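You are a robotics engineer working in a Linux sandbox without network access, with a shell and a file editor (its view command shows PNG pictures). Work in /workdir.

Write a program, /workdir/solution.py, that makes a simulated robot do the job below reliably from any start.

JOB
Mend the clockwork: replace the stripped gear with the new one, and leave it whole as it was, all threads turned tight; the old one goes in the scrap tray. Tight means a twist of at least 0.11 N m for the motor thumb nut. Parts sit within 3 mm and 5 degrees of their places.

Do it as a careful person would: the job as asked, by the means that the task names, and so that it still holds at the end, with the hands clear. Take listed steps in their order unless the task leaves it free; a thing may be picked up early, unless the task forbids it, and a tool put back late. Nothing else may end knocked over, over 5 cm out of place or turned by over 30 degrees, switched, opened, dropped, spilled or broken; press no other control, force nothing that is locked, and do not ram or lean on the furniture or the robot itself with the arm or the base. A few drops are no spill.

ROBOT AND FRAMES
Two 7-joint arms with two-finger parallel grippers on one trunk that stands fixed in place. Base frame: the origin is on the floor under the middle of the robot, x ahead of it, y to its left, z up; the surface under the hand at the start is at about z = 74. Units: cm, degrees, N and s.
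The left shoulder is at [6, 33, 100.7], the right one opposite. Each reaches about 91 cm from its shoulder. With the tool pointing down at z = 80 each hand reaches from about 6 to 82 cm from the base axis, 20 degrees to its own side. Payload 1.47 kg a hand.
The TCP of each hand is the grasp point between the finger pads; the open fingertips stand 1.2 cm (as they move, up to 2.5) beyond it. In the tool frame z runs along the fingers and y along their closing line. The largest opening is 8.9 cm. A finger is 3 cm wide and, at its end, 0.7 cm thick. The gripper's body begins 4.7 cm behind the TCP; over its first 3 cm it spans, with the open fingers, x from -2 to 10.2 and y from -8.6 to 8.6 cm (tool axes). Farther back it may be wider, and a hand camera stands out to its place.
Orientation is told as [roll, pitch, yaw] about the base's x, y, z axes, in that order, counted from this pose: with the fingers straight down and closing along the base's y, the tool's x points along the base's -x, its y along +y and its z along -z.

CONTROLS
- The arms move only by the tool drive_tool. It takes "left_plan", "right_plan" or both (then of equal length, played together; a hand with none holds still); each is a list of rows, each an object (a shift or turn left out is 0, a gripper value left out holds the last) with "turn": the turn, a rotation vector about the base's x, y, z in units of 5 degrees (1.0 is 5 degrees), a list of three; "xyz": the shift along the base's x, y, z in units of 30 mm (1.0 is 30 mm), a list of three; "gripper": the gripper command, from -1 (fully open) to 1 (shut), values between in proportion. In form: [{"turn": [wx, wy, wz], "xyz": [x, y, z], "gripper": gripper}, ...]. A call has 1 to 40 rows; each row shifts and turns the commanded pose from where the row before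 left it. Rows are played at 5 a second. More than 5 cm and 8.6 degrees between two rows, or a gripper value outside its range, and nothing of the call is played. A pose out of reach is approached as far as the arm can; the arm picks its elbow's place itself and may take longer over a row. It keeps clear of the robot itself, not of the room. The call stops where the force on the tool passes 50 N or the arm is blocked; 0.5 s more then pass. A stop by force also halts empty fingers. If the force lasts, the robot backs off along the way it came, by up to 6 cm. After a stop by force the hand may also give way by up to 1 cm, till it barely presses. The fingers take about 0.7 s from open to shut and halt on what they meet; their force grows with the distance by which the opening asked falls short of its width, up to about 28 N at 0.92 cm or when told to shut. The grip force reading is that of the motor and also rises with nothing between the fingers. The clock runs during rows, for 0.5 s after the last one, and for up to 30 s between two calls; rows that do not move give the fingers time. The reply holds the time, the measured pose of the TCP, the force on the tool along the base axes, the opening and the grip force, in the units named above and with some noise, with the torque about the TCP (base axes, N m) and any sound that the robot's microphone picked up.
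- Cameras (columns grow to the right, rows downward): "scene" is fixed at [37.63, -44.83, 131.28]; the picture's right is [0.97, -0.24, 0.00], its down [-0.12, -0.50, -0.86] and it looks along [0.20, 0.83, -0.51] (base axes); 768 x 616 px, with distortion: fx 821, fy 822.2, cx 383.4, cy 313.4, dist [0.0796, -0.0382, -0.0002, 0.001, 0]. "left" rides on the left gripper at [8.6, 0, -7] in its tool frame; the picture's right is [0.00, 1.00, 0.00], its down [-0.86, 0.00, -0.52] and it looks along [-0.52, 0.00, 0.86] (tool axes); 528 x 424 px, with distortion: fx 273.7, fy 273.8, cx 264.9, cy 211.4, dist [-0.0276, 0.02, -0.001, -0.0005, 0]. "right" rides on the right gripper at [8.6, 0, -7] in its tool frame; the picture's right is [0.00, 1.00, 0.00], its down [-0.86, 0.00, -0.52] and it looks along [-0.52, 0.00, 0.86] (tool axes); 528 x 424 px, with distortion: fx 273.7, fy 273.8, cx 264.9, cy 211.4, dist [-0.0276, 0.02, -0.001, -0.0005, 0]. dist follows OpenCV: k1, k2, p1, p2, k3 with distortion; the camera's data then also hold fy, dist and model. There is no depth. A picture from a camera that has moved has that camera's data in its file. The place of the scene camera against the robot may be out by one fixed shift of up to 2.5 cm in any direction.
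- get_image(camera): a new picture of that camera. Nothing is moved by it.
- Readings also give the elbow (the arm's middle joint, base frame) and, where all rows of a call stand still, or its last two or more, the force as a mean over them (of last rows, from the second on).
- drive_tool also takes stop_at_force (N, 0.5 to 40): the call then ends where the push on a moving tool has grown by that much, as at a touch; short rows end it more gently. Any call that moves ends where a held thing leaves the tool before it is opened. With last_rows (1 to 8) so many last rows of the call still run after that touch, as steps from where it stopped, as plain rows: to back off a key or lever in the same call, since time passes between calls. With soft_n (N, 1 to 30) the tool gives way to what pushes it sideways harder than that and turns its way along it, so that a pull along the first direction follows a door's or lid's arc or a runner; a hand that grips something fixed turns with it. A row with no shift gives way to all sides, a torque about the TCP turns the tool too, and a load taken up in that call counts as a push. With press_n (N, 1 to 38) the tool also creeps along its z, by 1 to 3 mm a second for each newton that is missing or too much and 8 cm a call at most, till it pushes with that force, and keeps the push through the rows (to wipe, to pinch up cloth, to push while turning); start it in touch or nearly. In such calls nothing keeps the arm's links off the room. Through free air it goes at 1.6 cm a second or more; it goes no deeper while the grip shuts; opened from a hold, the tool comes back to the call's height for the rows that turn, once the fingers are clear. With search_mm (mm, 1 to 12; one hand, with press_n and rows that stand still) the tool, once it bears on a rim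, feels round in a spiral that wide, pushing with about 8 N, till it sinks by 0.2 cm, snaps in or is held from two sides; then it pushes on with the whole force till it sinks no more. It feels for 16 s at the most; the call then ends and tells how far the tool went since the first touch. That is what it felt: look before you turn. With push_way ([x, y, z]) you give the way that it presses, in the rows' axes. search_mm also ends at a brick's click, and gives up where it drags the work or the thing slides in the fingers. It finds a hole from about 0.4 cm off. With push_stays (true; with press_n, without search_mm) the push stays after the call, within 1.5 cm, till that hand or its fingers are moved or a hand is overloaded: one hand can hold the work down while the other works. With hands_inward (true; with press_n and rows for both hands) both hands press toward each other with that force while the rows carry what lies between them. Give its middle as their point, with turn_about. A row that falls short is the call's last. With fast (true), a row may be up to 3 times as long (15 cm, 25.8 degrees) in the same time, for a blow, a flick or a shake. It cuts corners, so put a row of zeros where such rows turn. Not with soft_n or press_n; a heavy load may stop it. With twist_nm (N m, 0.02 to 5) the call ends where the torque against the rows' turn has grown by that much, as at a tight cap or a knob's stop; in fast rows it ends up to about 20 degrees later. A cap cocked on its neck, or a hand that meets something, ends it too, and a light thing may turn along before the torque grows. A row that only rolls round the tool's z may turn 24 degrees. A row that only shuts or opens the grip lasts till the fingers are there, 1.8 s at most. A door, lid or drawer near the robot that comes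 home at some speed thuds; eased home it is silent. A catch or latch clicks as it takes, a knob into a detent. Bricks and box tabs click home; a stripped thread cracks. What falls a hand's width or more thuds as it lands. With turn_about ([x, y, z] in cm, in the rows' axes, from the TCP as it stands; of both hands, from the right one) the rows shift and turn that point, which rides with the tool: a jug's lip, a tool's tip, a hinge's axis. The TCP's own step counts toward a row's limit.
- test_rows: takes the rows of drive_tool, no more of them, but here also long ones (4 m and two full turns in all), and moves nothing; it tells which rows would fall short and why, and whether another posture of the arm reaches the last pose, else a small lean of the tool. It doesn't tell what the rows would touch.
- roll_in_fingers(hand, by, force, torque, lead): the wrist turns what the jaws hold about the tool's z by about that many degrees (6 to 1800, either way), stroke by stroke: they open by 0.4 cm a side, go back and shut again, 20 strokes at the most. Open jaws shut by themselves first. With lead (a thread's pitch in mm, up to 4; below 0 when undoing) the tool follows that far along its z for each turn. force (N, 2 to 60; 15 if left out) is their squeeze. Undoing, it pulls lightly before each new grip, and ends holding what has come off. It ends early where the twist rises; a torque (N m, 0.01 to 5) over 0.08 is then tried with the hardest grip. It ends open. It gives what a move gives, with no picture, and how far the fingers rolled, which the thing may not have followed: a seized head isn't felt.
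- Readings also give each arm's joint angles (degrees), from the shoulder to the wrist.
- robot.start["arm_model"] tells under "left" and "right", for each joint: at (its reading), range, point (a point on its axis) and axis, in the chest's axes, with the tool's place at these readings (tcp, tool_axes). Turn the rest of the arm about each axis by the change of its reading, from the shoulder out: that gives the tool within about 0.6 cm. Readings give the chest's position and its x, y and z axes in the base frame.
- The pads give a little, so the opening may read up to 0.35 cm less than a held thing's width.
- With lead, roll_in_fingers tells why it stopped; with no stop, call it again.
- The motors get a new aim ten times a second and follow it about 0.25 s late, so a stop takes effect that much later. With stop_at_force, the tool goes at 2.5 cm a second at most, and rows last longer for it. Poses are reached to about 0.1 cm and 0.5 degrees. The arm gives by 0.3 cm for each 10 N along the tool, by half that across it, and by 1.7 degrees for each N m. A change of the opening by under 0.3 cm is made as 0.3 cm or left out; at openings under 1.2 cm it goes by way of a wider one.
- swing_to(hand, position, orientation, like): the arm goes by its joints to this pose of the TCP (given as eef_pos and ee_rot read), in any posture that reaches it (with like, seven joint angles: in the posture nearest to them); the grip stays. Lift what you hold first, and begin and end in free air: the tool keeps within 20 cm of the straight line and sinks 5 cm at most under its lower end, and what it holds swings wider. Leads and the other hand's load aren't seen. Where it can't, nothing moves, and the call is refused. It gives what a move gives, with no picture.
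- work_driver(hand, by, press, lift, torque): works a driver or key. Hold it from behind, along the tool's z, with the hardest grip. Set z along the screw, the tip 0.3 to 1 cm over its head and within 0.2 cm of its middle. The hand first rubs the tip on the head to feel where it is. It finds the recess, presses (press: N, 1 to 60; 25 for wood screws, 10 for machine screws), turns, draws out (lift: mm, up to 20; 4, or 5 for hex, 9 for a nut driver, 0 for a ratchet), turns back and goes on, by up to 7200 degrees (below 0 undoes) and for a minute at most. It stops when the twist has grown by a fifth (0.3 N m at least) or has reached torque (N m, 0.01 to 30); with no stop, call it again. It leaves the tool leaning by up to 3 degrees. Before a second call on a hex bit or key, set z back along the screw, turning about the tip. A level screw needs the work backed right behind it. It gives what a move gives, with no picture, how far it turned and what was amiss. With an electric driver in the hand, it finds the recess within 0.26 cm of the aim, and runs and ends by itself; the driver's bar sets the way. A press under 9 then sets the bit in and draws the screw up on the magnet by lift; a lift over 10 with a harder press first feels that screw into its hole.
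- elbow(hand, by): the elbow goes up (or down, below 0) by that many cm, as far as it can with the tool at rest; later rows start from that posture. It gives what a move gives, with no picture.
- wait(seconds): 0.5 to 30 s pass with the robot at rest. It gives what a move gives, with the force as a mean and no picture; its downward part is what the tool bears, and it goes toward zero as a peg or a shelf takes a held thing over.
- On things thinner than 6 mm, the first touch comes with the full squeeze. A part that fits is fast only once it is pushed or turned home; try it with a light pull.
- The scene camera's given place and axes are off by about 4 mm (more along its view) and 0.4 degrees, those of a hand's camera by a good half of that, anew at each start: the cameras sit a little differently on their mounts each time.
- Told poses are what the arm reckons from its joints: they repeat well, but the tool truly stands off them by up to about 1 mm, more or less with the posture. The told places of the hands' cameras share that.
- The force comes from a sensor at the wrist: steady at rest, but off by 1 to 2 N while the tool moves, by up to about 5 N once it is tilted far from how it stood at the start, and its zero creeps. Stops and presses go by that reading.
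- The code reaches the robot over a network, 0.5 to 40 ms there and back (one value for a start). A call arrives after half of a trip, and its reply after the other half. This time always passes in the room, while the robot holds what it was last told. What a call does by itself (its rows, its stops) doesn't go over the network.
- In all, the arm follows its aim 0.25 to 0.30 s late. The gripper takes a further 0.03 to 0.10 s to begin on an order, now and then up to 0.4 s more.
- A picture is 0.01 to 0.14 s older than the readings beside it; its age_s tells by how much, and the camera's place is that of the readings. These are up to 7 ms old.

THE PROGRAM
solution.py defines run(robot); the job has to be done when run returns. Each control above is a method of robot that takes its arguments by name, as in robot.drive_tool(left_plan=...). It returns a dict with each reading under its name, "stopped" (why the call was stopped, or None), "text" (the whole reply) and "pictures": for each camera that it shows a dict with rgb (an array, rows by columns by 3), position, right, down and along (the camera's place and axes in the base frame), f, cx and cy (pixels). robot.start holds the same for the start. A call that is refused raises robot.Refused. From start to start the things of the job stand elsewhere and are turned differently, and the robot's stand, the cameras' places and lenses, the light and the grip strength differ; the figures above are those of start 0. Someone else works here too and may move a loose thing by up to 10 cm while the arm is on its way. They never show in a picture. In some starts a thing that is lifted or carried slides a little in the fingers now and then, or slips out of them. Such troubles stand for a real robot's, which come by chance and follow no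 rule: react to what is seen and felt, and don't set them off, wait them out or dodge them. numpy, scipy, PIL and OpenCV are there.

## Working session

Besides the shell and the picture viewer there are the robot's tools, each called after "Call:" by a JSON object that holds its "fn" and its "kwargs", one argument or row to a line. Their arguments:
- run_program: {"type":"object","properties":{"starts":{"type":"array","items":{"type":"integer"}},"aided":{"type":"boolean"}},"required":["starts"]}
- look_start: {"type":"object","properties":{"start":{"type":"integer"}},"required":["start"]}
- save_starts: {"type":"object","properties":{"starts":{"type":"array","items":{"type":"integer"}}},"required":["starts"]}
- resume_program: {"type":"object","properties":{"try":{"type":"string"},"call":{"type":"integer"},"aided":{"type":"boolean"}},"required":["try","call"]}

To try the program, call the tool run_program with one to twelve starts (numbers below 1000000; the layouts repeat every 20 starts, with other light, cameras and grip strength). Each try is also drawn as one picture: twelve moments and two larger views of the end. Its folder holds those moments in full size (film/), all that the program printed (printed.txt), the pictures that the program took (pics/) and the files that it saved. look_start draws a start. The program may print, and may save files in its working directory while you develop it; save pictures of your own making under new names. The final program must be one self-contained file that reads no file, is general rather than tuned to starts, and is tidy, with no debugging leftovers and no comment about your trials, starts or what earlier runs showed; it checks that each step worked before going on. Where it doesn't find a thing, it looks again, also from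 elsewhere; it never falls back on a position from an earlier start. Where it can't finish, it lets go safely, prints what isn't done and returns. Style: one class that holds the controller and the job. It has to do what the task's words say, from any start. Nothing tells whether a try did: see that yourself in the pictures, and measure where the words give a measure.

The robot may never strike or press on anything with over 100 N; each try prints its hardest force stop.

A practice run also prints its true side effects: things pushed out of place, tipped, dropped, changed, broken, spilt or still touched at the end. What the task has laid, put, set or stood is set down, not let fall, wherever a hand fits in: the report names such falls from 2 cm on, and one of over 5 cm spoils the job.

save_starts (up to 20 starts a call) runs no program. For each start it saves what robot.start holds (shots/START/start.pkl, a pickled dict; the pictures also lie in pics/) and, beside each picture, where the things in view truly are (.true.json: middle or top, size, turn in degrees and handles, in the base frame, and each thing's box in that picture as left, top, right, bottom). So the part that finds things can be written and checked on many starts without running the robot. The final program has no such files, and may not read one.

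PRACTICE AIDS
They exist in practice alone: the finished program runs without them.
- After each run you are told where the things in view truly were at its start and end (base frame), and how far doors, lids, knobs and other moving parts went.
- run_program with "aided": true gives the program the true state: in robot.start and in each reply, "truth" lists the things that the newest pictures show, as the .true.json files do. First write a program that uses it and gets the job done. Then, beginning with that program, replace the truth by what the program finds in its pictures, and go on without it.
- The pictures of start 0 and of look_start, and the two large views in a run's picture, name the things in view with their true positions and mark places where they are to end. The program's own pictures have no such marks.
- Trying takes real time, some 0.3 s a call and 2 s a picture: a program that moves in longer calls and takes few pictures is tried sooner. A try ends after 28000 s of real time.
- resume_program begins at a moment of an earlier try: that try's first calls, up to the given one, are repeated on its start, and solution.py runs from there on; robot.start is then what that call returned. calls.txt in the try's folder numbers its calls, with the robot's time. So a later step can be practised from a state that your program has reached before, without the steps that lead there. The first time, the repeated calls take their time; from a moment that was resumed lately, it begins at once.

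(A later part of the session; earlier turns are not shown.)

```bash
cd /workdir && awk 'NR>=112 && NR<=162' runs/019_start56/log.txt | cut -c1-200; echo ......; awk 'NR>=250 && NR<=284' runs/019_start56/log.txt | cut -c1-220
```

```text
#105 drive_tool/roll/unscrew 193.9 [45.3, 17.81, 83.29] [0.0, 0.3, -82.8] F [-0.4, 0.2, 0.4] T -0.01 g 1.84 28.0 el 31 j7 119  
#106 drive_tool/roll/regrip 197.1 [45.32, 17.82, 83.27] [0.0, 0.3, 60.9] F [-0.3, 0.0, 0.2] T 0.0 g 2.56 0.0 el 31 j7 -97  
#107 drive_tool/set_jaws/close_on 198.1 [45.31, 17.82, 83.28] [0.0, 0.3, 60.9] F [-0.7, 0.2, 0.4] T 0.0 g 1.88 28.4 el 31 j7 -97  
#108 drive_tool/roll/unscrew 200.5 [45.31, 17.8, 83.32] [0.0, 0.3, -82.9] F [-0.3, -0.3, 0.6] T 0.0 g 1.88 27.9 el 31 j7 119  
#109 drive_tool/roll/regrip 203.7 [45.31, 17.81, 83.43] [-0.1, 0.2, 61.1] F [-0.4, -0.4, 0.3] T 0.0 g 2.6 0.0 el 31 j7 -97  
#110 drive_tool/set_jaws/close_on 204.7 [45.31, 17.81, 83.43] [-0.1, 0.2, 61.1] F [-0.4, -0.3, 0.3] T 0.0 g 1.88 27.6 el 31 j7 -97  
#111 drive_tool/roll/unscrew 207.0 [45.32, 17.81, 83.43] [-0.1, 0.2, -82.9] F [0.0, -0.1, 0.5] T 0.0 g 1.88 28.0 el 31 j7 119  
#112 drive_tool/move/lift 208.0 [45.31, 17.82, 83.67] [-0.1, 0.2, -83.1] F [-0.2, -0.2, 0.1] T 0.0 g 1.88 27.4 el 31 j7 119  
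#113 drive_tool/move/lift 209.2 [45.3, 17.82, 84.21] [-0.1, 0.2, -83.1] F [-0.4, -0.4, -0.2] T 0.0 g 1.88 28.0 el 31 j7 119  
#114 drive_tool/move/lift 210.2 [45.31, 17.83, 84.64] [-0.1, 0.2, -83.1] F [-0.4, 0.0, -0.1] T 0.0 g 1.88 27.6 el 31 j7 118  
#115 drive_tool/move/lift 211.2 [45.31, 17.83, 84.64] [-0.1, 0.2, -83.1] F [-0.3, 0.1, 0.2] T 0.0 g 2.68 0.1 el 31 j7 118  
#116 drive_tool/move/lift 212.2 [45.31, 17.83, 84.64] [-0.1, 0.2, -83.1] F [-0.3, 0.1, 0.2] T 0.0 g 2.68 0.0 el 31 j7 118  
#117 drive_tool/move/lift 213.0 [45.31, 17.83, 84.64] [-0.1, 0.2, -83.1] F [-0.5, -0.1, 0.1] T 0.0 g 2.68 0.1 el 31 j7 118  
   > SETBACK the second thumb nut slipped out of the fingers
#118 drive_tool/move/lift 214.2 [45.33, 17.85, 86.52] [0.0, 0.2, -83.1] F [-0.7, -0.1, 0.3] T 0.0 g 2.68 0.0 el 31 j7 118  
#119 drive_tool/move/lift 215.3 [45.29, 17.84, 92.51] [0.0, 0.2, -83.1] F [-0.6, -0.3, 0.1] T 0.0 g 2.68 0.0 el 32 j7 118  
#120 swing/tuck_elbow/back_off 217.5 [45.28, 17.88, 92.54] [0.0, 0.1, -83.0] F [-0.5, -0.3, 0.5] T 0.0 g 2.68 0.0 el 23 j7 100  
#121 drive_tool/move/tuck_elbow 218.7 [45.35, 17.77, 86.46] [0.0, 0.1, -83.0] F [-0.4, -0.2, 0.3] T 0.0 g 2.68 0.1 el 25 j7 104  
#122 drive_tool/move/travel 220.1 [44.55, 19.62, 86.46] [0.2, 0.1, -66.3] F [-0.4, -0.1, 0.1] T 0.0 g 8.88 0.1 el 23 j7 114  
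#123 PIC 11 circle/locate/recover
#124 drive_tool/move/travel 222.9 [47.0, 18.88, 86.5] [-0.2, 0.0, -146.1] F [-0.6, 0.0, 0.4] T 0.0 g 8.88 0.1 el 28 j7 46  
#125 PIC 12 circle/locate/recover
#126 drive_tool/move/travel 225.8 [46.7, 16.44, 86.49] [-0.2, -0.1, 133.8] F [-0.2, -0.4, 0.1] T 0.0 g 8.88 0.1 el 28 j7 -29  
#127 PIC 13 circle/locate/recover
#128 drive_tool/move/travel 228.7 [44.15, 16.24, 86.45] [0.0, 0.0, 53.6] F [-0.4, -0.6, 0.2] T 0.0 g 8.88 0.0 el 32 j7 -100  
#129 PIC 14 circle/locate/recover
   > scan 0.5 [45.11 17.23 81.  ]
   > fits [(2752, 3), (2608, 11), (2515, 171), (2492, 29), (2463, 165), (2429, 31), (2408, 155), (2169, 95), (2134, 98)]
   > outline 0.8 [45.305 17.779 81.303] [-0.04   0.022  0.999]
#130 drive_tool/move/travel 232.6 [45.23, 17.83, 86.48] [0.0, 0.0, 60.9] F [-0.3, -0.4, 0.5] T 0.0 g 3.04 0.0 el 32 j7 -97  
#131 PIC 15 approach/take_seated/unscrew
   > spot second thumb nut 0.84 [45.38 17.9   0.  ]
#132 drive_tool/move/grasp 233.7 [45.31, 17.86, 85.22] [0.0, 0.0, 60.9] F [-0.3, -0.2, 0.3] T 0.0 g 3.04 0.1 el 30 j7 -100  
#133 drive_tool/move/lower 236.5 [45.29, 17.82, 82.9] [0.0, 0.0, 60.9] F [-0.5, -0.4, 0.3] T 0.0 g 3.04 0.2 el 27 j7 -106  
#134 drive_tool/set_jaws/close_on 237.5 [45.29, 17.81, 82.9] [0.0, 0.0, 60.9] F [-0.6, -0.6, 0.3] T 0.01 g 1.88 27.8 el 27 j7 -106  
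#135 drive_tool/roll/unscrew 240.0 [45.25, 17.73, 82.97] [0.1, -0.2, -83.7] F [-0.7, -2.4, 0.4] T -0.19 g 1.88 27.9 el 12 j7 79  
#136 drive_tool/roll/regrip 243.2 [45.29, 17.87, 82.91] [0.1, -0.2, 60.6] F [-0.6, -0.1, 0.2] T 0.0 g 2.56 0.0 el 27 j7 -106  
#137 drive_tool/set_jaws/close_on 244.1 [45.27, 17.87, 82.91] [0.1, -0.1, 60.5] F [-1.0, 0.1, 0.2] T -0.05 g 1.84 27.8 el 27 j7 -107  
#138 drive_tool/roll/unscrew 246.5 [45.23, 17.76, 82.95] [0.0, 0.0, -83.3] F [-1.1, 1.1, 0.5] T -0.17 g 1.88 28.1 el 13 j7 80  
#139 drive_tool/roll/regrip 249.7 [45.27, 17.79, 83.0] [0.0, -0.3, 60.9] F [-0.6, -0.3, 0.1] T 0.0 g 2.56 0.0 el 27 j7 -106  
#140 drive_tool/set_jaws/close_on 250.7 [45.24, 17.81, 83.0] [0.1, -0.3, 60.9] F [-1.5, 0.9, 0.7] T -0.05 g 1.88 28.0 el 27 j7 -106  
#141 drive_tool/roll/unscrew 253.1 [45.24, 17.77, 83.01] [-0.2, -0.1, -83.5] F [-2.8, 0.6, 0.8] T -0.17 g 1.88 27.4 el 13 j7 80  
#142 drive_tool/roll/regrip 256.2 [45.23, 17.82, 83.04] [-0.1, -0.1, 60.7] F [-0.4, 0.0, 0.4] T 0.0 g 2.56 0.0 el 27 j7 -106  
#143 drive_tool/set_jaws/close_on 257.2 [45.22, 17.83, 83.03] [0.0, -0.1, 60.6] F [-0.6, 0.0, 0.4] T -0.05 g 1.88 28.2 el 27 j7 -106  
#144 drive_tool/roll/unscrew 259.6 [45.19, 17.73, 83.02] [-0.1, 0.0, -83.5] F [-4.0, 1.2, 0.7] T -0.2 g 1.88 27.8 el 13 j7 81  
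#145 drive_tool/roll/regrip 262.8 [45.28, 17.84, 83.06] [0.0, -0.1, 60.8] F [-0.6, -0.6, 0.2] T 0.0 g 2.56 0.1 el 27 j7 -106  
#146 drive_tool/set_jaws/close_on 263.8 [45.24, 17.87, 83.03] [0.1, -0.1, 60.8] F [-1.9, 0.7, 0.0] T -0.02 g 1.88 28.1 el 27 j7 -106  
#147 drive_tool/roll/unscrew 266.1 [45.17, 17.67, 83.06] [0.0, 0.1, -83.2] F [-3.3, -0.1, 0.3] T -0.18 g 1.88 27.7 el 13 j7 82  
#148 drive_tool/roll/regrip 269.3 [45.26, 17.78, 83.11] [0.0, -0.3, 60.7] F [-0.5, -0.2, 0.1] T 0.0 g 2.56 0.1 el 27 j7 -105  
#149 drive_tool/set_jaws/close_on 270.3 [45.2, 17.81, 83.1] [0.2, -0.3, 60.7] F [-2.2, 1.2, 0.0] T -0.01 g 1.88 27.9 el 27 j7 -105  
#150 drive_tool/roll/unscrew 272.7 [45.13, 17.82, 83.07] [-0.1, 0.0, -83.3] F [-3.6, 1.5, -0.2] T -0.18 g 1.88 27.8 el 14 j7 82  
......
#231 drive_tool/move/set_down 419.9 [26.64, 13.59, 79.27] [0.0, 0.0, -124.7] F [-0.7, -0.4, -0.4] T 0.02 g 3.8 28.2 el 25 j7 64  
#232 drive_tool/move/lower 422.6 [26.69, 13.59, 77.58] [0.0, 0.0, -124.7] F [-0.8, -0.3, -0.3] T 0.02 g 3.8 28.6 el 24 j7 65 stopped in row 11 (left hand): the force on the tool changed by as much as was asked; the comma
#233 drive_tool/move/lower 423.6 [26.71, 13.56, 77.55] [0.0, 0.0, -124.8] F [-0.8, -0.1, -0.5] T 0.02 g 3.8 28.0 el 24 j7 65 stopped in row 2 (left hand): the force on the tool changed by as much as was asked; the comman
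   > set down 0.9
#234 drive_tool/move/lift 425.2 [26.64, 13.56, 86.56] [0.0, 0.0, -124.7] F [-0.6, -0.1, -0.9] T 0.02 g 3.8 28.3 el 26 j7 66  
#235 drive_tool/move/travel 427.4 [29.62, 38.56, 86.46] [-0.2, 0.0, -124.3] F [-0.7, -0.8, -1.0] T 0.02 g 3.8 28.0 el 23 j7 29  
#236 drive_tool/move/set_down 428.3 [29.75, 38.56, 86.55] [-0.2, 0.0, -124.3] F [-0.9, -0.7, -1.0] T 0.02 g 3.8 28.1 el 23 j7 29  
#237 drive_tool/move/set_down 429.5 [29.69, 38.52, 79.3] [-0.1, 0.0, -124.3] F [-0.5, -0.1, -0.6] T 0.02 g 3.8 27.6 el 26 j7 28  
#238 drive_tool/move/lower 432.4 [29.75, 38.55, 77.52] [-0.1, 0.1, -124.3] F [-1.1, -0.1, 0.3] T 0.04 g 3.8 27.8 el 28 j7 29 stopped in row 11 (left hand): the force on the tool changed by as much as was asked; the comma
#239 drive_tool/move/lower 433.5 [29.72, 38.56, 77.49] [-0.1, -0.1, -124.3] F [-0.6, -0.4, -0.9] T 0.02 g 3.8 28.3 el 28 j7 29 stopped in row 3 (left hand): the force on the tool changed by as much as was asked; the comm
   > set down 0.84
#240 drive_tool/set_jaws/let_go 434.5 [29.74, 38.57, 77.48] [-0.1, -0.1, -124.3] F [-0.4, -0.3, -0.7] T 0.02 g 4.96 0.0 el 28 j7 29  
#241 drive_tool/move/lift 435.7 [29.65, 38.5, 79.48] [0.0, 0.1, -124.3] F [-0.8, -0.1, -0.1] T 0.02 g 4.96 0.1 el 26 j7 28  
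#242 drive_tool/move/lift 436.7 [29.7, 38.47, 82.16] [0.1, 0.3, -124.9] F [-0.9, -0.3, -0.1] T 0.02 g 4.96 0.1 el 25 j7 28 stopped in row 3 (left hand): the force on the tool passed its limit at 108 N (the readings are f
   > SETBACK the arm was stopped in row 3 (left hand): the force on the tool passed its limit at 108 N (the readings are from after the stop); the commanded pose is now the measured one
#243 drive_tool/move/lift 438.5 [29.72, 38.44, 86.6] [-0.2, 0.1, -124.9] F [-0.9, -0.4, 0.0] T 0.02 g 4.96 0.1 el 23 j7 29  
#244 drive_tool/move/travel 441.1 [40.78, 11.94, 86.57] [-0.2, 0.1, -124.5] F [-0.7, 0.0, -0.1] T 0.02 g 3.76 0.0 el 28 j7 80  
#245 drive_tool/move/lift 442.2 [40.75, 11.97, 92.58] [-0.2, 0.1, -124.4] F [-1.0, 0.0, -0.5] T 0.01 g 3.76 0.1 el 26 j7 73  
#246 swing/tuck_elbow/travel 443.2 [40.84, 11.94, 92.54] [-0.3, 0.1, -124.4] F [-0.7, -0.1, -0.1] T 0.02 g 3.76 0.2 el 23 j7 67  
#247 drive_tool/move/tuck_elbow 444.4 [40.8, 11.98, 86.51] [0.2, -0.1, -124.6] F [-0.5, -0.2, -0.1] T 0.03 g 3.76 0.2 el 24 j7 70  
#248 PIC 22 approach/take_seated/lift_off
   > spot governor 0.94 [40.75 11.87  0.  ]
#249 drive_tool/move/grasp 445.6 [40.83, 11.92, 83.72] [0.3, 0.0, -124.5] F [-0.4, -0.5, -0.2] T 0.02 g 3.76 0.1 el 24 j7 72  
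#250 drive_tool/move/lower 448.1 [40.83, 12.0, 81.38] [0.3, 0.0, -124.5] F [-0.8, -0.2, -0.3] T 0.02 g 3.76 0.0 el 23 j7 68  
#251 drive_tool/set_jaws/close_on 449.1 [40.84, 12.0, 81.4] [0.3, 0.0, -124.5] F [-0.7, -0.5, -0.1] T 0.02 g 2.6 27.5 el 23 j7 68  
#252 drive_tool/move/lift 450.1 [40.85, 11.99, 81.69] [0.3, 0.0, -124.5] F [-0.5, -0.2, 0.0] T 0.02 g 2.6 27.4 el 23 j7 69  
#253 drive_tool/move/lift 451.3 [40.82, 12.0, 82.24] [0.3, 0.0, -124.5] F [-0.6, -0.3, -0.7] T 0.02 g 2.6 27.7 el 24 j7 70  
#254 drive_tool/move/lift 452.1 [40.83, 11.94, 82.5] [0.2, 0.0, -124.5] F [-0.8, 0.3, -0.9] T 0.02 g 2.6 28.5 el 24 j7 70  
#255 drive_tool/move/lift 453.0 [40.84, 11.94, 82.52] [0.2, 0.1, -124.5] F [-0.4, -0.3, -0.4] T 0.02 g 3.4 0.0 el 24 j7 70  
#256 drive_tool/move/lift 454.1 [40.83, 11.94, 82.51] [0.2, 0.1, -124.5] F [-0.5, -0.2, -0.4] T 0.01 g 3.4 0.1 el 24 j7 70  
#257 drive_tool/move/lift 454.9 [40.83, 11.94, 82.51] [0.2, 0.1, -124.5] F [-0.6, -0.3, -0.3] T 0.02 g 3.4 0.1 el 24 j7 70  
   > SETBACK the governor slipped out of the fingers
#258 drive_tool/move/lift 456.4 [40.78, 11.95, 86.54] [0.0, -0.2, -124.5] F [-0.4, 0.2, -0.2] T 0.02 g 3.4 0.1 el 25 j7 71  
#259 drive_tool/move/travel 458.6 [40.33, 13.96, 86.54] [0.1, -0.3, -76.2] F [-0.6, -0.6, -0.4] T 0.02 g 8.84 0.1 el 21 j7 107  
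#260 PIC 23 circle/locate/recover
```

```bash
cd /workdir && awk 'NR>=215 && NR<=250' runs/019_start56/log.txt | cut -c1-200; echo ....; awk 'NR>=505 && NR<=536' runs/019_start56/log.txt | cut -c1-260; ls runs/019_start56/film; sed -n 228,246p runs/019_start56/calls.txt | cut -c1-300
```

```text
#198 drive_tool/roll/unscrew 370.5 [46.24, 19.81, 83.31] [-0.2, -0.1, -80.2] F [-0.9, -0.1, 0.2] T 0.02 g 1.88 28.1 el 32 j7 121  
#199 drive_tool/roll/regrip 373.7 [46.24, 19.77, 83.29] [-0.3, -0.2, 63.9] F [-0.5, -0.2, -0.1] T 0.02 g 2.6 0.0 el 33 j7 -92  
#200 drive_tool/set_jaws/close_on 374.7 [46.24, 19.77, 83.29] [-0.3, -0.2, 63.9] F [-0.4, -0.2, -0.2] T 0.02 g 1.84 28.5 el 33 j7 -92  
#201 drive_tool/roll/unscrew 377.1 [46.25, 19.81, 83.3] [-0.3, 0.1, -80.2] F [-0.2, 0.1, 0.1] T 0.02 g 1.84 27.6 el 32 j7 121  
#202 drive_tool/roll/regrip 380.2 [46.25, 19.84, 83.33] [-0.3, 0.0, 63.6] F [-0.8, 0.1, -0.3] T 0.02 g 2.56 0.1 el 33 j7 -93  
#203 drive_tool/set_jaws/close_on 381.2 [46.25, 19.84, 83.33] [-0.3, 0.0, 63.6] F [-0.8, 0.1, -0.2] T 0.01 g 1.88 27.8 el 33 j7 -93  
#204 drive_tool/roll/unscrew 383.6 [46.24, 19.79, 83.34] [-0.1, 0.0, -80.4] F [-0.9, -0.1, -0.2] T 0.01 g 1.88 27.9 el 32 j7 120  
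#205 drive_tool/move/lift 384.6 [46.22, 19.79, 83.66] [-0.1, 0.0, -80.5] F [-0.5, 0.0, -0.2] T 0.02 g 1.88 27.8 el 32 j7 120  
#206 drive_tool/move/lift 385.8 [46.25, 19.8, 84.21] [-0.1, -0.1, -80.5] F [-0.5, 0.1, -0.4] T 0.02 g 1.88 28.3 el 32 j7 119  
#207 drive_tool/move/lift 386.9 [46.22, 19.81, 84.63] [-0.1, 0.0, -80.5] F [-0.5, -0.2, -0.4] T 0.02 g 1.88 27.9 el 32 j7 119  
#208 drive_tool/move/lift 388.2 [46.22, 19.84, 86.49] [-0.1, -0.1, -80.5] F [-0.6, -0.1, 0.0] T 0.02 g 1.88 27.8 el 31 j7 117  
#209 drive_tool/move/travel 390.2 [28.05, 7.58, 86.47] [-0.4, 0.2, -124.7] F [-0.6, -0.1, -0.3] T 0.02 g 1.88 27.6 el 30 j7 87  
#210 drive_tool/move/set_down 391.2 [28.1, 7.59, 86.48] [-0.4, 0.1, -124.7] F [-0.7, -0.2, -0.1] T 0.02 g 1.88 27.6 el 30 j7 87  
#211 drive_tool/move/set_down 392.3 [28.16, 7.59, 79.34] [-0.4, 0.1, -124.7] F [-0.5, 0.0, -0.3] T 0.02 g 1.88 27.7 el 29 j7 96  
#212 drive_tool/move/lower 396.1 [28.18, 7.57, 76.71] [-0.4, 0.2, -124.7] F [-0.6, -0.4, 0.7] T 0.02 g 1.88 28.3 el 29 j7 107 stopped in row 16 (left hand): the force on the tool changed by as much as
#213 drive_tool/move/lower 397.1 [28.17, 7.57, 76.71] [-0.4, 0.2, -124.6] F [-1.0, -0.6, 0.7] T 0.02 g 1.88 27.6 el 29 j7 107 stopped in row 2 (left hand): the force on the tool changed by as much as 
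   > set down -0.03
#214 drive_tool/set_jaws/let_go 398.1 [28.17, 7.58, 76.71] [0.0, -0.2, -124.6] F [-0.5, -0.5, 0.3] T 0.02 g 3.08 0.0 el 29 j7 106  
#215 drive_tool/move/lift 399.3 [28.15, 7.56, 78.79] [0.1, -0.2, -124.7] F [-0.5, -0.2, 0.0] T 0.02 g 3.08 0.0 el 29 j7 96  
#216 drive_tool/move/lift 400.4 [28.16, 7.56, 86.52] [0.3, -0.3, -124.7] F [-0.6, -0.1, -0.1] T 0.02 g 3.08 0.1 el 30 j7 86  
#217 drive_tool/move/travel 402.0 [42.05, 13.67, 86.5] [0.3, -0.3, -124.7] F [-0.7, -0.5, 0.1] T 0.02 g 4.96 0.1 el 30 j7 80  
#218 drive_tool/move/lift 403.2 [41.96, 13.65, 92.49] [0.4, -0.3, -124.7] F [-1.0, -0.2, -0.3] T 0.02 g 4.96 0.0 el 29 j7 76  
#219 swing/tuck_elbow/travel 404.6 [42.07, 13.6, 92.47] [0.0, 0.0, -124.8] F [-0.6, 0.2, 0.0] T 0.02 g 4.96 0.1 el 23 j7 65  
#220 drive_tool/move/tuck_elbow 405.8 [41.98, 13.62, 86.53] [0.0, -0.1, -124.7] F [-0.3, -0.4, 0.0] T 0.02 g 4.96 0.1 el 25 j7 69  
#221 PIC 21 approach/take_seated/lift_off
   > cover fit [-0.01 -0.    0.02 -0.4   0.11  0.  ]
#222 drive_tool/move/grasp 407.0 [41.96, 13.71, 83.86] [0.0, -0.1, -124.8] F [-1.0, 0.2, 0.0] T 0.02 g 4.96 0.1 el 26 j7 71  
#223 drive_tool/move/lower 409.6 [41.95, 13.73, 81.7] [0.0, 0.0, -124.7] F [-0.2, -0.2, 0.2] T 0.03 g 4.96 0.1 el 24 j7 67  
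#224 drive_tool/set_jaws/close_on 410.6 [41.98, 13.71, 81.72] [0.0, 0.0, -124.7] F [-0.5, -0.2, 0.4] T 0.03 g 3.8 28.1 el 24 j7 67  
#225 drive_tool/move/lift 411.6 [41.99, 13.7, 82.0] [0.0, -0.1, -124.7] F [-0.8, -0.6, -0.6] T 0.02 g 3.8 28.0 el 24 j7 68  
#226 drive_tool/move/lift 412.8 [41.99, 13.72, 82.48] [0.0, 0.0, -124.7] F [-0.5, -0.3, -0.2] T 0.03 g 3.8 28.0 el 25 j7 69  
#227 drive_tool/move/lift 414.9 [41.99, 13.7, 84.45] [0.0, 0.0, -124.7] F [-0.8, -0.3, -0.6] T 0.02 g 3.8 27.8 el 26 j7 72  
#228 drive_tool/move/lift 416.1 [41.97, 13.72, 86.54] [0.0, 0.0, -124.8] F [-0.5, -0.4, -0.3] T 0.02 g 3.8 27.7 el 26 j7 70  
#229 drive_tool/move/travel 417.7 [26.67, 13.54, 86.51] [0.0, -0.1, -124.8] F [-0.6, 0.0, -0.7] T 0.03 g 3.8 28.4 el 26 j7 66  
#230 drive_tool/move/set_down 418.7 [26.69, 13.56, 86.49] [0.0, 0.0, -124.7] F [-0.8, -0.1, -0.7] T 0.02 g 3.8 28.1 el 26 j7 66  
#231 drive_tool/move/set_down 419.9 [26.64, 13.59, 79.27] [0.0, 0.0, -124.7] F [-0.7, -0.4, -0.4] T 0.02 g 3.8 28.2 el 25 j7 64  
....
   > short -0.05 [-0.6 -0.4  0.3]
#442 drive_tool/set_jaws/let_go 769.7 [40.84, 11.97, 81.48] [0.1, 0.1, -124.8] F [-0.4, -0.3, 0.0] T 0.03 g 3.76 0.0 el 24 j7 72  
#443 drive_tool/move/lift 770.9 [40.83, 11.95, 83.42] [0.1, 0.1, -124.8] F [-0.5, -0.7, -0.3] T 0.02 g 3.76 0.1 el 27 j7 77  
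#444 drive_tool/move/lift 771.9 [40.88, 12.02, 86.51] [0.1, 0.1, -124.7] F [-0.1, -0.2, -0.2] T 0.03 g 3.76 0.0 el 26 j7 74  
#445 drive_tool/move/travel 772.9 [40.87, 11.99, 86.5] [0.1, 0.1, -124.8] F [-0.6, -0.5, -0.2] T 0.02 g 3.76 0.0 el 26 j7 74  
#446 PIC 54 approach/check_seat/fit
   > spot governor 0.95 [40.73 11.78  0.  ]
#447 drive_tool/move/travel 775.4 [29.6, 38.52, 86.52] [0.0, -0.1, -124.4] F [-0.1, -0.5, 0.1] T 0.02 g 4.96 0.0 el 22 j7 26  
#448 PIC 55 find/pick_up/fit
   > spot cover 0.86 [ 30.4   39.35 -32.  ]
   > SETBACK the cover stands in an awkward place
#449 drive_tool/move/lift 776.7 [29.67, 38.52, 86.51] [0.0, -0.1, -124.4] F [-0.3, -0.7, -0.1] T 0.02 g 4.96 0.1 el 21 j7 26  
#450 drive_tool/move/travel 777.9 [30.84, 40.23, 85.83] [-2.9, 3.2, -113.5] F [0.6, -41.4, -13.0] T -1.48 g 8.88 0.0 el 21 j7 38  
   > SHORT clock: 777.9
left_eef_pos: [30.84, 40.23, 85.83]
left_ee_rot: [-2.9, 3.2, -113.5]
left_ft_force: [0.6, -41.4, -13.0]
left_ft_torque: [2.63, 0.29, -1.48]
left_finger_gap: 8.88
left_finger_force: 0.0
left_joint angles: [-41.2, -38.5, 31.1, 166.0, 19.0, 50.1, 38.2]
left_elbow: [-3.3, 21.3, 126.39]
right_eef_pos: [32.07, -28.05, 105.02]
right_ee_rot: [0.1, -0.1, 0.0]
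right_ft_force: [0.3, 0.2, 0.6]
ri
   > SETBACK the arm fell short of its goal
#451 drive_tool/move/lift 778.8 [30.78, 40.17, 86.08] [-3.0, 2.9, -114.8] F [-0.5, -0.3, -0.2] T 0.03 g 8.88 0.1 el 21 j7 37 stopped in row 2 (left hand): the force on the tool passed its limit at 56 N (the readings are from after the stop); the commanded pose
   > SETBACK the arm was stopped in row 2 (left hand): the force on the tool passed its limit at 56 N (the readings are from after the stop); the commanded pose is now the measured one
#452 drive_tool/move/lift 779.8 [30.9, 39.73, 86.46] [0.1, 0.3, -115.0] F [0.9, -13.8, -0.2] T -0.56 g 8.88 0.0 el 22 j7 34  
#453 drive_tool/move/travel 780.8 [31.02, 40.07, 86.01] [-1.9, 2.6, -113.4] F [4.1, -43.9, -10.9] T -1.85 g 8.88 0.0 el 22 j7 38  
   > SHORT clock: 780.8
00_0s.png
01_38s.png
02_65s.png
03_104s.png
04_150s.png
05_187s.png
06_264s.png
07_328s.png
08_456s.png
09_630s.png
10_702s.png
11_788s.png
228 416.1 s drive_tool
229 417.7 s drive_tool
230 418.7 s drive_tool
231 419.9 s drive_tool
232 422.6 s drive_tool
233 423.6 s drive_tool
234 425.2 s drive_tool
235 427.4 s drive_tool
236 428.3 s drive_tool
237 429.5 s drive_tool
238 432.4 s drive_tool
239 433.5 s drive_tool
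240 434.5 s drive_tool
241 435.7 s drive_tool
242 436.7 s drive_tool
243 438.5 s drive_tool
244 441.1 s drive_tool
245 442.2 s drive_tool
246 443.2 s swing_to
```

View /workdir/runs/019_start56/film.png

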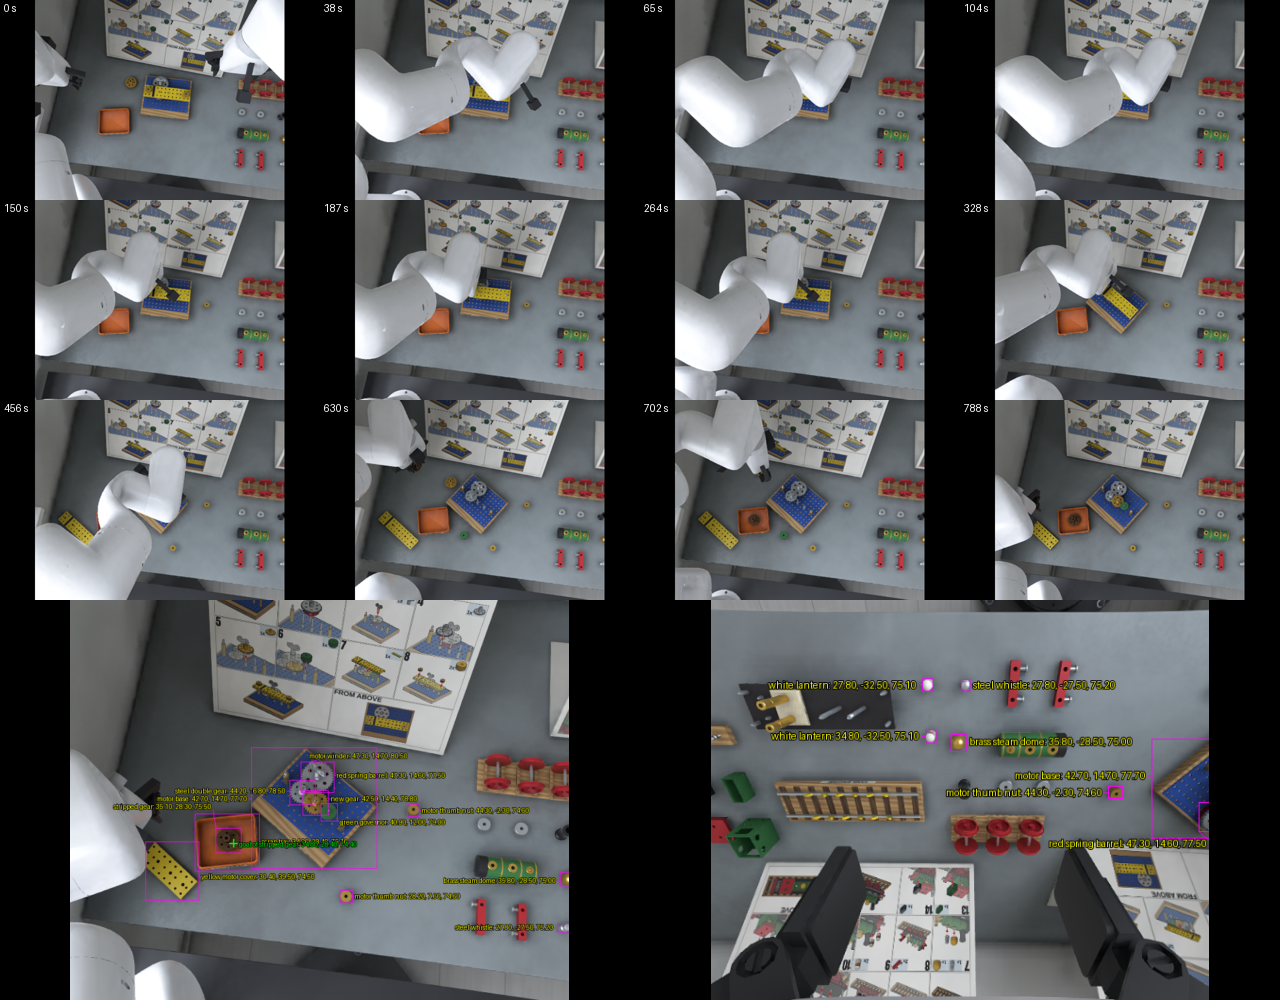

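```bash
cd /workdir && for d in runs/01[5-9]_start*; do echo $d $(grep "set down" $d/log.txt | awk '{print $4}' | tr '\n' ' '); done; echo; cat runs/019_start49/printed.txt | cut -c1-200; grep -n SETBACK runs/019_start49/log.txt | head -4 | cut -c1-100; echo; cat runs/019_start51/printed.txt | cut -c1-200;  grep -n SETBACK runs/019_start51/log.txt | cut -c1-100 | head
```

```text
runs/015_start22 0.04 -0.01 -0.01 -0.02 0.03
runs/015_start24 0.05 -0.01 -0.02 0.05 0.02
runs/015_start27 0.01 -0.02 0.03 0.05 0.04 0.58
runs/015_start28 0.09 0.04 -0.04 0.01 0.0
runs/016_start20 0.13 0.06 0.19 -0.0 -0.08 -0.1 -0.11 -0.1 0.11 -0.03 0.13 -0.02 -0.03 0.03 0.03 -0.02 0.08 0.02 0.11 0.06 0.11 -0.03 0.21 0.0 0.13 0.19 0.06 -0.03 0.04 1.28 0.11 0.08 0.75
runs/017_start20 0.37 0.54 -0.05 0.01 0.38
runs/018_start20
runs/019_start40 0.03 -0.01 0.02 -0.0 -0.01 0.06 0.04 -0.02 -0.06 -0.07 0.06 0.06
runs/019_start42 0.03 0.01 0.0 0.01 0.05
runs/019_start44 0.01 0.02 -0.01 0.03 0.09
runs/019_start49 0.05 0.07 0.04 0.05 -0.23
runs/019_start51 -0.05 -0.01 0.02 0.04
runs/019_start56 0.05 -0.03 0.9 0.84 0.04 0.9 0.46 2.12 0.1 -0.01

INJECT governor at [-0.  -3.2  8. ] 
the governor slipped out of the fingers
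INJECT stripped gear at [ 0.  -0.4  8.2] 
the stripped gear slipped out of the fingers
the arm was stopped in row 12 (left hand): the arm was blocked (forearm on something outside); the commanded pose is now the measured one
the arm was stopped in row 2 (left hand): the arm was blocked (forearm on something outside); the commanded pose is now the measured one
the arm was stopped in row 2 (left hand): the arm was blocked (forearm on something outside); the commanded pose is now the measured one
the arm was stopped in row 2 (left hand): the arm was blocked (forearm on something outside); the commanded pose is now the measured one
the arm was stopped in row 2 (left hand): the arm was blocked (forearm on something outside); the commanded pose is now the measured one
the arm was stopped in row 2 (left hand): the arm was blocked (forearm on something outside); the commanded pose is now the measured one
the arm was stopped in row 2 (left hand): the arm was blocked (forearm on something outside); the commanded pose is now the measured one
the arm was stopped in row 3 (left hand): the arm was blocked (forearm on something outside); the commanded pose is now the measured one
Not done: take off the stripped gear; fit the new gear; fit the governor; fit the cover; tighten the first thumb nut; tighten the second thumb nut; see the stripped gear in the tray
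165:   > SETBACK the governor slipped out of the fingers
211:   > SETBACK the stripped gear slipped out of the fingers
244:   > SETBACK the arm was stopped in row 12 (left hand): the arm was blocked (forearm on somethin
246:   > SETBACK the arm was stopped in row 2 (left hand): the arm was blocked (forearm on something

INJECT first thumb nut at [ -0.5 -10.1  12.5] 
the first thumb nut slipped out of the fingers
INJECT governor at [-11.5  -2.    4.2] refit
the governor slipped out of the fingers
the first thumb nut stands in an awkward place
the second thumb nut was not found standing on the table
the second thumb nut was not found standing on the table
the second thumb nut was not found standing on the table
the second thumb nut was not found standing on the table
the second thumb nut was not found standing on the table
the second thumb nut was not found standing on the table
the second thumb nut was not found standing on the table
the second thumb nut was not found standing on the table
Not done: tighten the second thumb nut; see the stripped gear in the tray
71:   > SETBACK the first thumb nut slipped out of the fingers
231:   > SETBACK the governor slipped out of the fingers
307:   > SETBACK the first thumb nut stands in an awkward place
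451:   > SETBACK the second thumb nut was not found standing on the table
517:   > SETBACK the second thumb nut was not found standing on the table
583:   > SETBACK the second thumb nut was not found standing on the table
649:   > SETBACK the second thumb nut was not found standing on the table
715:   > SETBACK the second thumb nut was not found standing on the table
778:   > SETBACK the second thumb nut was not found standing on the table
844:   > SETBACK the second thumb nut was not found standing on the table
```

```bash
cd /workdir && awk 'NR>=211 && NR<=250' runs/019_start49/log.txt | cut -c1-200; echo ....; awk 'NR>=300 && NR<=325' runs/019_start51/log.txt | cut -c1-200; echo ...; awk 'NR>=405 && NR<=470' runs/019_start51/log.txt | cut -c1-170
```

```text
   > SETBACK the stripped gear slipped out of the fingers
#193 drive_tool/move/lift 335.4 [45.18, 11.35, 86.44] [-0.2, 0.0, -90.0] F [0.7, 0.5, 0.5] T -0.01 g 2.12 0.2 el 20 j7 97  
#194 drive_tool/move/travel 336.9 [44.63, 13.28, 86.48] [0.0, 0.0, -73.8] F [0.8, 0.4, 0.9] T 0.0 g 8.88 0.1 el 19 j7 108  
#195 PIC 19 circle/locate/recover
#196 drive_tool/move/travel 339.8 [47.11, 12.23, 86.5] [-0.1, -0.1, -153.9] F [1.0, 0.8, 0.4] T 0.0 g 8.88 0.1 el 23 j7 39  
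#197 PIC 20 circle/locate/recover
#198 drive_tool/move/travel 342.6 [46.47, 9.8, 86.44] [0.0, 0.0, 126.1] F [1.1, 0.5, 0.4] T 0.0 g 8.88 0.0 el 25 j7 -34  
#199 PIC 21 circle/locate/recover
#200 drive_tool/move/travel 345.5 [43.9, 9.98, 86.45] [0.0, 0.2, 46.0] F [1.4, 0.8, -0.4] T 0.0 g 8.88 0.0 el 28 j7 -107  
#201 PIC 22 circle/locate/recover
   > scan 0.65 [45.25 11.35 78.2 ]
   > fits [(3873, 172), (3871, 174), (3868, 171), (3867, 174), (3866, 174), (3864, 173), (3860, 177), (3853, 177), (3841, 177)]
   > outline 0.93 [45.287 11.51  78.107] [ 0.011 -0.137 -0.99 ]
   > plan 2.18 (np.float64(-279.7879041298826), array([16.737, -4.993, -0.   ])) [1.1  0.   0.45] 70 [-0.996  0.     0.087]
#202 drive_tool/move/travel 352.7 [44.94, 10.03, 86.45] [0.0, 0.1, 80.4] F [0.9, 0.8, 0.4] T 0.0 g 5.08 0.0 el 27 j7 -74  
#203 drive_tool/move/turn_up 354.1 [45.01, 9.98, 86.53] [-2.1, -17.4, 80.7] F [1.0, 0.8, 0.4] T 0.04 g 5.08 0.1 el 23 j7 -59  
#204 drive_tool/move/lower 358.5 [44.97, 9.95, 79.5] [-2.1, -17.4, 80.7] F [1.6, 0.8, 0.4] T 0.06 g 5.08 0.1 el 19 j7 -62  
#205 drive_tool/set_jaws/close_on 359.6 [44.97, 9.95, 79.5] [-2.1, -17.4, 80.7] F [1.3, 0.8, 0.4] T 0.05 g 3.8 28.4 el 19 j7 -62  
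#206 drive_tool/move/lift 360.6 [44.99, 9.99, 79.77] [-2.1, -17.3, 80.7] F [1.4, 0.9, 0.1] T 0.07 g 3.8 27.7 el 19 j7 -62  
#207 drive_tool/move/lift 361.8 [44.96, 9.99, 80.25] [-2.1, -17.3, 80.7] F [1.3, 0.7, -0.5] T 0.04 g 3.8 28.1 el 19 j7 -62  
#208 drive_tool/move/lift 364.2 [44.98, 9.99, 82.55] [-2.1, -17.3, 80.7] F [0.7, 0.6, -0.1] T 0.02 g 3.76 27.1 el 21 j7 -61  
#209 drive_tool/move/lift 365.5 [44.99, 10.0, 86.58] [-2.1, -17.3, 80.7] F [0.9, 0.5, -0.2] T 0.04 g 3.76 27.2 el 23 j7 -58  
#210 drive_tool/move/travel 371.5 [32.79, 15.46, 86.52] [-0.2, 0.2, -90.3] F [1.3, 0.9, -0.1] T 0.0 g 3.76 27.5 el 42 j7 138  
#211 drive_tool/move/lay_down 374.1 [32.75, 15.42, 86.5] [-0.1, 69.9, -90.2] F [1.7, 0.7, 0.1] T 0.24 g 3.76 27.6 el 13 j7 148  
#212 drive_tool/move/set_down 375.1 [32.75, 15.41, 86.49] [-0.1, 69.9, -90.2] F [1.4, 0.9, 0.1] T 0.22 g 3.76 27.2 el 13 j7 148  
#213 drive_tool/move/set_down 376.3 [32.75, 15.4, 80.25] [-0.1, 69.9, -90.2] F [1.4, 0.4, 0.1] T 0.23 g 3.76 27.3 el 10 j7 149  
#214 drive_tool/move/lower 380.3 [32.75, 15.44, 77.41] [-0.1, 69.9, -90.1] F [1.7, 0.8, 1.3] T 0.27 g 3.76 27.7 el 8 j7 147 stopped in row 17 (left hand): the force on the tool changed by as much as w
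#215 drive_tool/move/lower 381.3 [32.74, 15.43, 77.4] [-0.1, 69.9, -90.2] F [1.7, 0.7, 1.0] T 0.27 g 3.76 27.0 el 8 j7 147 stopped in row 3 (left hand): the force on the tool changed by as much as was
   > set down -0.23
#216 drive_tool/set_jaws/let_go 382.3 [32.74, 15.43, 77.4] [-0.1, 69.9, -90.2] F [1.9, 0.7, 0.7] T 0.28 g 5.16 0.0 el 8 j7 147  
#217 drive_tool/move/lift 383.6 [32.75, 15.46, 79.46] [-0.1, 69.9, -90.1] F [1.4, 0.9, 0.7] T 0.22 g 5.16 0.2 el 9 j7 146  
#218 drive_tool/move/lift 384.8 [32.79, 15.45, 86.48] [-0.1, 69.9, -90.2] F [1.7, 0.8, 0.4] T 0.26 g 5.16 0.0 el 12 j7 145  
#219 drive_tool/move/travel 388.7 [32.2, 18.07, 86.59] [2.1, 7.1, -78.2] F [0.8, 1.0, 0.6] T 0.01 g 8.88 0.0 el 46 j7 164 stopped in row 12 (left hand): the arm was blocked (forearm on something outsi
   > SETBACK the arm was stopped in row 12 (left hand): the arm was blocked (forearm on something outside); the commanded pose is now the measured one
#220 drive_tool/move/lift 390.4 [32.22, 18.09, 86.54] [1.6, 6.0, -78.4] F [1.6, 1.1, -0.2] T 0.02 g 8.88 0.1 el 46 j7 161 stopped in row 2 (left hand): the arm was blocked (forearm on something outsid
   > SETBACK the arm was stopped in row 2 (left hand): the arm was blocked (forearm on something outside); the commanded pose is now the measured one
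#221 drive_tool/move/lift 391.3 [32.19, 17.99, 86.57] [1.3, 4.2, -78.5] F [1.3, 0.9, 0.5] T 0.02 g 8.88 0.0 el 47 j7 160 stopped in row 2 (left hand): the arm was blocked (forearm on something outside
   > SETBACK the arm was stopped in row 2 (left hand): the arm was blocked (forearm on something outside); the commanded pose is now the measured one
#222 drive_tool/move/lift 393.1 [32.13, 17.88, 86.46] [1.0, 3.7, -79.3] F [1.1, 1.2, 0.7] T 0.0 g 8.88 0.0 el 46 j7 158 stopped in row 2 (left hand): the arm was blocked (forearm on something outside)
   > SETBACK the arm was stopped in row 2 (left hand): the arm was blocked (forearm on something outside); the commanded pose is now the measured one
....
   > cover fit [ 0.04  0.   -0.01  0.06  0.32  0.1 ]
#263 drive_tool/move/travel 402.5 [54.78, 6.78, 86.48] [0.0, 0.4, -90.1] F [-0.5, -0.3, -0.2] T -0.01 g 3.05 0.1 el 18 j7 102  
#264 PIC 36 find/pick_up/screw_on
   > spot first thumb nut 0.86 [47.36  2.8   0.  ]
#265 drive_tool/move/travel 403.9 [47.36, 2.78, 86.47] [0.1, 0.1, -105.2] F [-0.4, -0.3, -0.2] T -0.01 g 3.05 0.1 el 20 j7 97  
#266 PIC 37 find/pick_up/screw_on
   > spot first thumb nut 0.94 [47.36  2.71  0.  ]
   > SETBACK the first thumb nut stands in an awkward place
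#267 drive_tool/set_jaws/back_off 404.9 [47.35, 2.78, 86.47] [0.1, 0.1, -105.1] F [-0.5, -0.3, -0.3] T -0.01 g 5.05 0.0 el 20 j7 97  
#268 drive_tool/move/lift 405.8 [47.35, 2.78, 86.47] [0.1, 0.1, -105.1] F [-0.6, -0.3, -0.4] T -0.01 g 5.05 0.0 el 20 j7 97  
#269 drive_tool/move/travel 407.1 [47.02, 4.73, 86.48] [0.2, 0.1, -81.3] F [-0.4, -0.2, -0.3] T -0.01 g 8.83 0.1 el 21 j7 119  
#270 PIC 38 circle/locate/recover
#271 drive_tool/move/travel 409.9 [49.21, 3.44, 86.52] [-0.3, 0.2, -161.6] F [-0.1, -0.4, -0.5] T 0.0 g 8.83 0.0 el 21 j7 42  
#272 PIC 39 circle/locate/recover
#273 drive_tool/move/travel 412.7 [48.3, 1.06, 86.51] [-0.1, 0.1, 118.6] F [-0.2, -0.2, -0.6] T -0.01 g 8.83 0.0 el 22 j7 -31  
#274 PIC 40 circle/locate/recover
#275 drive_tool/move/travel 415.6 [45.74, 1.49, 86.47] [0.0, 0.2, 38.7] F [-0.2, -0.6, 0.0] T -0.01 g 8.83 0.1 el 24 j7 -106  
#276 PIC 41 circle/locate/recover
   > scan 0.94 [54.715  6.971 74.7  ]
#277 drive_tool/move/travel 417.4 [53.39, 5.49, 86.47] [0.1, 0.3, 46.6] F [-0.4, -0.1, -0.3] T -0.02 g 8.83 0.0 el 23 j7 -108  
#278 PIC 42 circle/locate/recover
#279 drive_tool/move/travel 420.4 [55.87, 5.38, 86.5] [0.1, 0.2, 126.9] F [-0.4, -0.5, -0.2] T -0.01 g 8.83 0.0 el 20 j7 -34  
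#280 PIC 43 circle/locate/recover
#281 drive_tool/move/travel 423.1 [56.47, 7.82, 86.49] [0.3, 0.2, -153.3] F [-0.5, -0.3, -0.1] T -0.02 g 8.83 0.1 el 18 j7 37  
#282 PIC 44 circle/locate/recover
#283 drive_tool/move/travel 425.9 [54.09, 8.9, 86.48] [0.2, 0.0, -73.1] F [-0.5, -0.4, -0.1] T -0.02 g 8.83 0.1 el 16 j7 110  
...
#350 drive_tool/move/lift 557.1 [48.34, 33.71, 101.89] [0.0, 0.1, 90.2] F [-0.5, -0.6, -0.3] T -0.03 g 3.08 0.0 el 43 j7 -74  
#351 swing/tuck_elbow/travel 559.0 [48.36, 33.66, 101.94] [0.2, 0.1, 90.1] F [-0.4, -0.5, -0.1] T -0.02 g 3.08 0.0 el 34 j7 -89  
#352 drive_tool/move/tuck_elbow 559.9 [48.26, 33.74, 101.93] [0.1, 0.1, 90.2] F [-0.9, -0.5, 0.1] T -0.01 g 3.08 0.0 el 34 j7 -89  
#353 PIC 53 find/pick_up/screw_on
   > spot second thumb nut 0.0 [55.27 16.68  0.  ]
#354 drive_tool/move/travel 561.8 [48.2, 14.7, 102.03] [-0.1, -0.3, 89.8] F [-0.7, -0.3, 0.1] T -0.03 g 3.08 0.1 el 32 j7 -67  
#355 PIC 54 find/pick_up/screw_on
   > spot second thumb nut 0.73 [54.87  6.88  0.  ]
#356 drive_tool/move/travel 567.4 [54.95, 6.84, 86.59] [-0.3, 0.0, -89.9] F [-0.4, -0.3, -0.2] T -0.01 g 3.08 0.0 el 25 j7 117  
#357 PIC 55 find/pick_up/screw_on
   > spot second thumb nut -0.01 [57.17  4.38  0.  ]
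#358 drive_tool/move/travel 569.1 [48.29, 10.7, 102.08] [-0.3, 0.0, -89.9] F [-0.1, -0.3, -0.1] T -0.03 g 3.08 0.2 el 30 j7 118  
#359 drive_tool/move/lift 570.0 [48.31, 10.68, 102.05] [-0.3, 0.0, -89.9] F [-0.4, -0.4, -0.3] T -0.02 g 3.08 0.1 el 31 j7 118  
#360 swing/tuck_elbow/travel 572.6 [48.29, 10.61, 102.03] [0.0, 0.2, -90.0] F [-0.6, -0.4, -0.3] T -0.03 g 3.08 0.0 el 20 j7 99  
#361 drive_tool/move/tuck_elbow 573.5 [48.33, 10.79, 102.0] [-0.3, -0.2, -90.0] F [-0.5, -0.3, 0.0] T -0.02 g 3.08 0.1 el 21 j7 99  
#362 PIC 56 find/pick_up/screw_on
   > spot second thumb nut 0.4 [ 45.87 -22.62   0.  ]
#363 drive_tool/move/travel 580.2 [37.31, 26.68, 102.0] [-0.2, -0.1, 45.2] F [-0.5, -0.3, 0.1] T -0.02 g 3.08 0.0 el 23 j7 -144  
#364 tuck_elbow/travel/find 581.3 [37.24, 26.71, 102.0] [-0.1, -0.1, 45.2] F [-0.8, -0.4, 0.0] T -0.02 g 3.08 0.1 el 28 j7 -135  
#365 PIC 57 find/pick_up/screw_on
   > spot second thumb nut 0.68 [54.77  6.88  0.  ]
#366 drive_tool/move/travel 588.0 [54.68, 7.05, 86.65] [-0.1, 0.0, -89.9] F [-0.3, -0.3, 0.2] T -0.01 g 3.08 0.1 el 8 j7 83  
#367 tuck_elbow/travel/find 588.9 [54.65, 7.01, 86.66] [-0.1, 0.0, -89.9] F [-0.4, -0.5, -0.2] T -0.01 g 3.08 0.1 el 9 j7 84  
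#368 PIC 58 find/pick_up/screw_on
   > spot second thumb nut -0.01 [52.27  4.48  0.  ]
#369 drive_tool/move/travel 593.5 [55.22, 36.85, 102.05] [0.1, 0.0, 120.0] F [-0.6, -0.3, -0.1] T -0.01 g 3.08 0.3 el 29 j7 -72  
#370 PIC 59 find/pick_up/screw_on
   > spot second thumb nut -0.0 [55.27 16.68  0.  ]
#371 drive_tool/move/travel 599.1 [39.4, 6.65, 102.03] [0.2, 0.0, -59.8] F [-0.5, -0.2, 0.2] T -0.03 g 3.08 0.2 el 34 j7 162  
#372 drive_tool/move/lift 600.0 [39.4, 6.67, 102.03] [0.1, 0.0, -59.9] F [-0.5, -0.2, 0.2] T -0.03 g 3.08 0.0 el 34 j7 162  
#373 swing/tuck_elbow/travel 602.9 [39.4, 6.68, 102.0] [0.0, 0.1, -60.0] F [-0.6, -0.4, 0.0] T -0.02 g 3.08 0.1 el 19 j7 131  
#374 drive_tool/move/tuck_elbow 603.8 [39.25, 6.63, 102.02] [0.1, 0.1, -59.9] F [-0.9, -0.4, -0.4] T -0.02 g 3.08 0.0 el 19 j7 131  
#375 PIC 60 find/pick_up/screw_on
   > spot second thumb nut 0.73 [54.77  6.88  0.  ]
#376 drive_tool/move/travel 606.0 [54.72, 6.95, 86.48] [-0.1, 0.0, -90.0] F [-0.3, 0.0, 0.5] T -0.02 g 3.08 0.0 el 14 j7 93  
#377 PIC 61 find/pick_up/screw_on
   > spot second thumb nut -0.01 [52.27  4.48  0.  ]
#378 drive_tool/move/travel 607.5 [55.22, 4.65, 102.07] [-0.1, -0.1, -120.0] F [-0.7, -0.4, -0.1] T -0.03 g 3.08 0.1 el 18 j7 73  
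#379 PIC 62 find/pick_up/screw_on
   > spot second thumb nut 0.7 [54.77  6.88  0.  ]
#380 drive_tool/move/travel 609.3 [54.71, 6.82, 86.47] [0.0, -0.3, -90.1] F [-1.1, -0.7, -0.1] T -0.01 g 3.08 0.0 el 14 j7 93  
#381 PIC 63 find/pick_up/screw_on
   > spot second thumb nut -0.01 [57.27  4.48  0.  ]
#382 drive_tool/move/travel 611.7 [48.27, 30.71, 102.05] [0.0, -0.3, -90.1] F [-0.4, -0.4, 0.0] T -0.02 g 3.08 0.1 el 23 j7 76  
#383 PIC 64 find/pick_up/screw_on
   > spot second thumb nut 0.36 [ 45.77 -23.32   0.  ]
   > SETBACK the second thumb nut was not found standing on the table
#384 drive_tool/move/lift 612.9 [48.27, 30.69, 102.06] [0.0, -0.3, -90.1] F [-0.4, -0.4, -0.1] T -0.02 g 3.08 0.0 el 23 j7 76  
#385 drive_tool/move/travel 615.0 [54.2, 8.79, 86.42] [0.0, -0.2, -73.3] F [-1.0, 0.0, -0.4] T -0.02 g 8.83 0.0 el 14 j7 108  
#386 PIC 65 circle/locate/recover
#387 drive_tool/move/travel 617.7 [56.66, 7.78, 86.5] [-0.3, 0.0, -153.0] F [-0.3, -0.3, -0.2] T -0.02 g 8.83 0.1 el 17 j7 35  
#388 PIC 66 circle/locate/recover
#389 drive_tool/move/travel 620.6 [56.12, 5.27, 86.54] [-0.1, -0.1, 126.8] F [-0.2, -0.5, -0.3] T -0.02 g 8.83 0.0 el 20 j7 -36  
#390 PIC 67 circle/locate/recover
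#391 drive_tool/move/travel 623.3 [53.48, 5.43, 86.47] [-0.2, -0.1, 47.0] F [-0.2, -0.3, 0.0] T -0.02 g 8.88 0.1 el 21 j7 -113  
#392 PIC 68 circle/locate/recover
   > scan 0.77 [54.775  6.88  75.4  ]
   > fits [(4690, 4), (4688, 3), (4679, 3), (4679, 4), (4664, 5), (4643, 8), (4460, 173), (4460, 174), (4452, 175)]
   > outline 0.98 [54.763  6.828 74.796] [ 0.011 -0.067  0.998]
#393 drive_tool/move/travel 631.8 [54.83, 6.84, 86.46] [0.0, 0.0, -90.0] F [-0.3, -0.4, 0.1] T -0.03 g 3.05 0.0 el 12 j7 89  
#394 PIC 69 find/pick_up/screw_on
   > spot second thumb nut -0.01 [52.36  4.33  0.  ]
#395 drive_tool/move/travel 637.2 [48.4, 33.67, 101.9] [-0.2, 0.0, 90.1] F [-0.1, -0.6, -0.1] T -0.03 g 3.05 0.1 el 50 j7 -62  
#396 drive_tool/move/lift 638.1 [48.4, 33.66, 101.89] [-0.1, 0.0, 90.2] F [-0.1, -0.2, -0.2] T -0.03 g 3.05 0.1 el 50 j7 -62  
#397 swing/tuck_elbow/travel 641.5 [48.31, 33.72, 101.95] [-0.1, 0.0, 90.2] F [-0.2, -0.3, -0.3] T -0.02 g 3.05 0.2 el 34 j7 -90  
#398 drive_tool/move/tuck_elbow 642.4 [48.33, 33.71, 101.96] [-0.1, -0.1, 90.1] F [-0.3, -0.3, -0.3] T -0.02 g 3.05 0.1 el 34 j7 -90  
```

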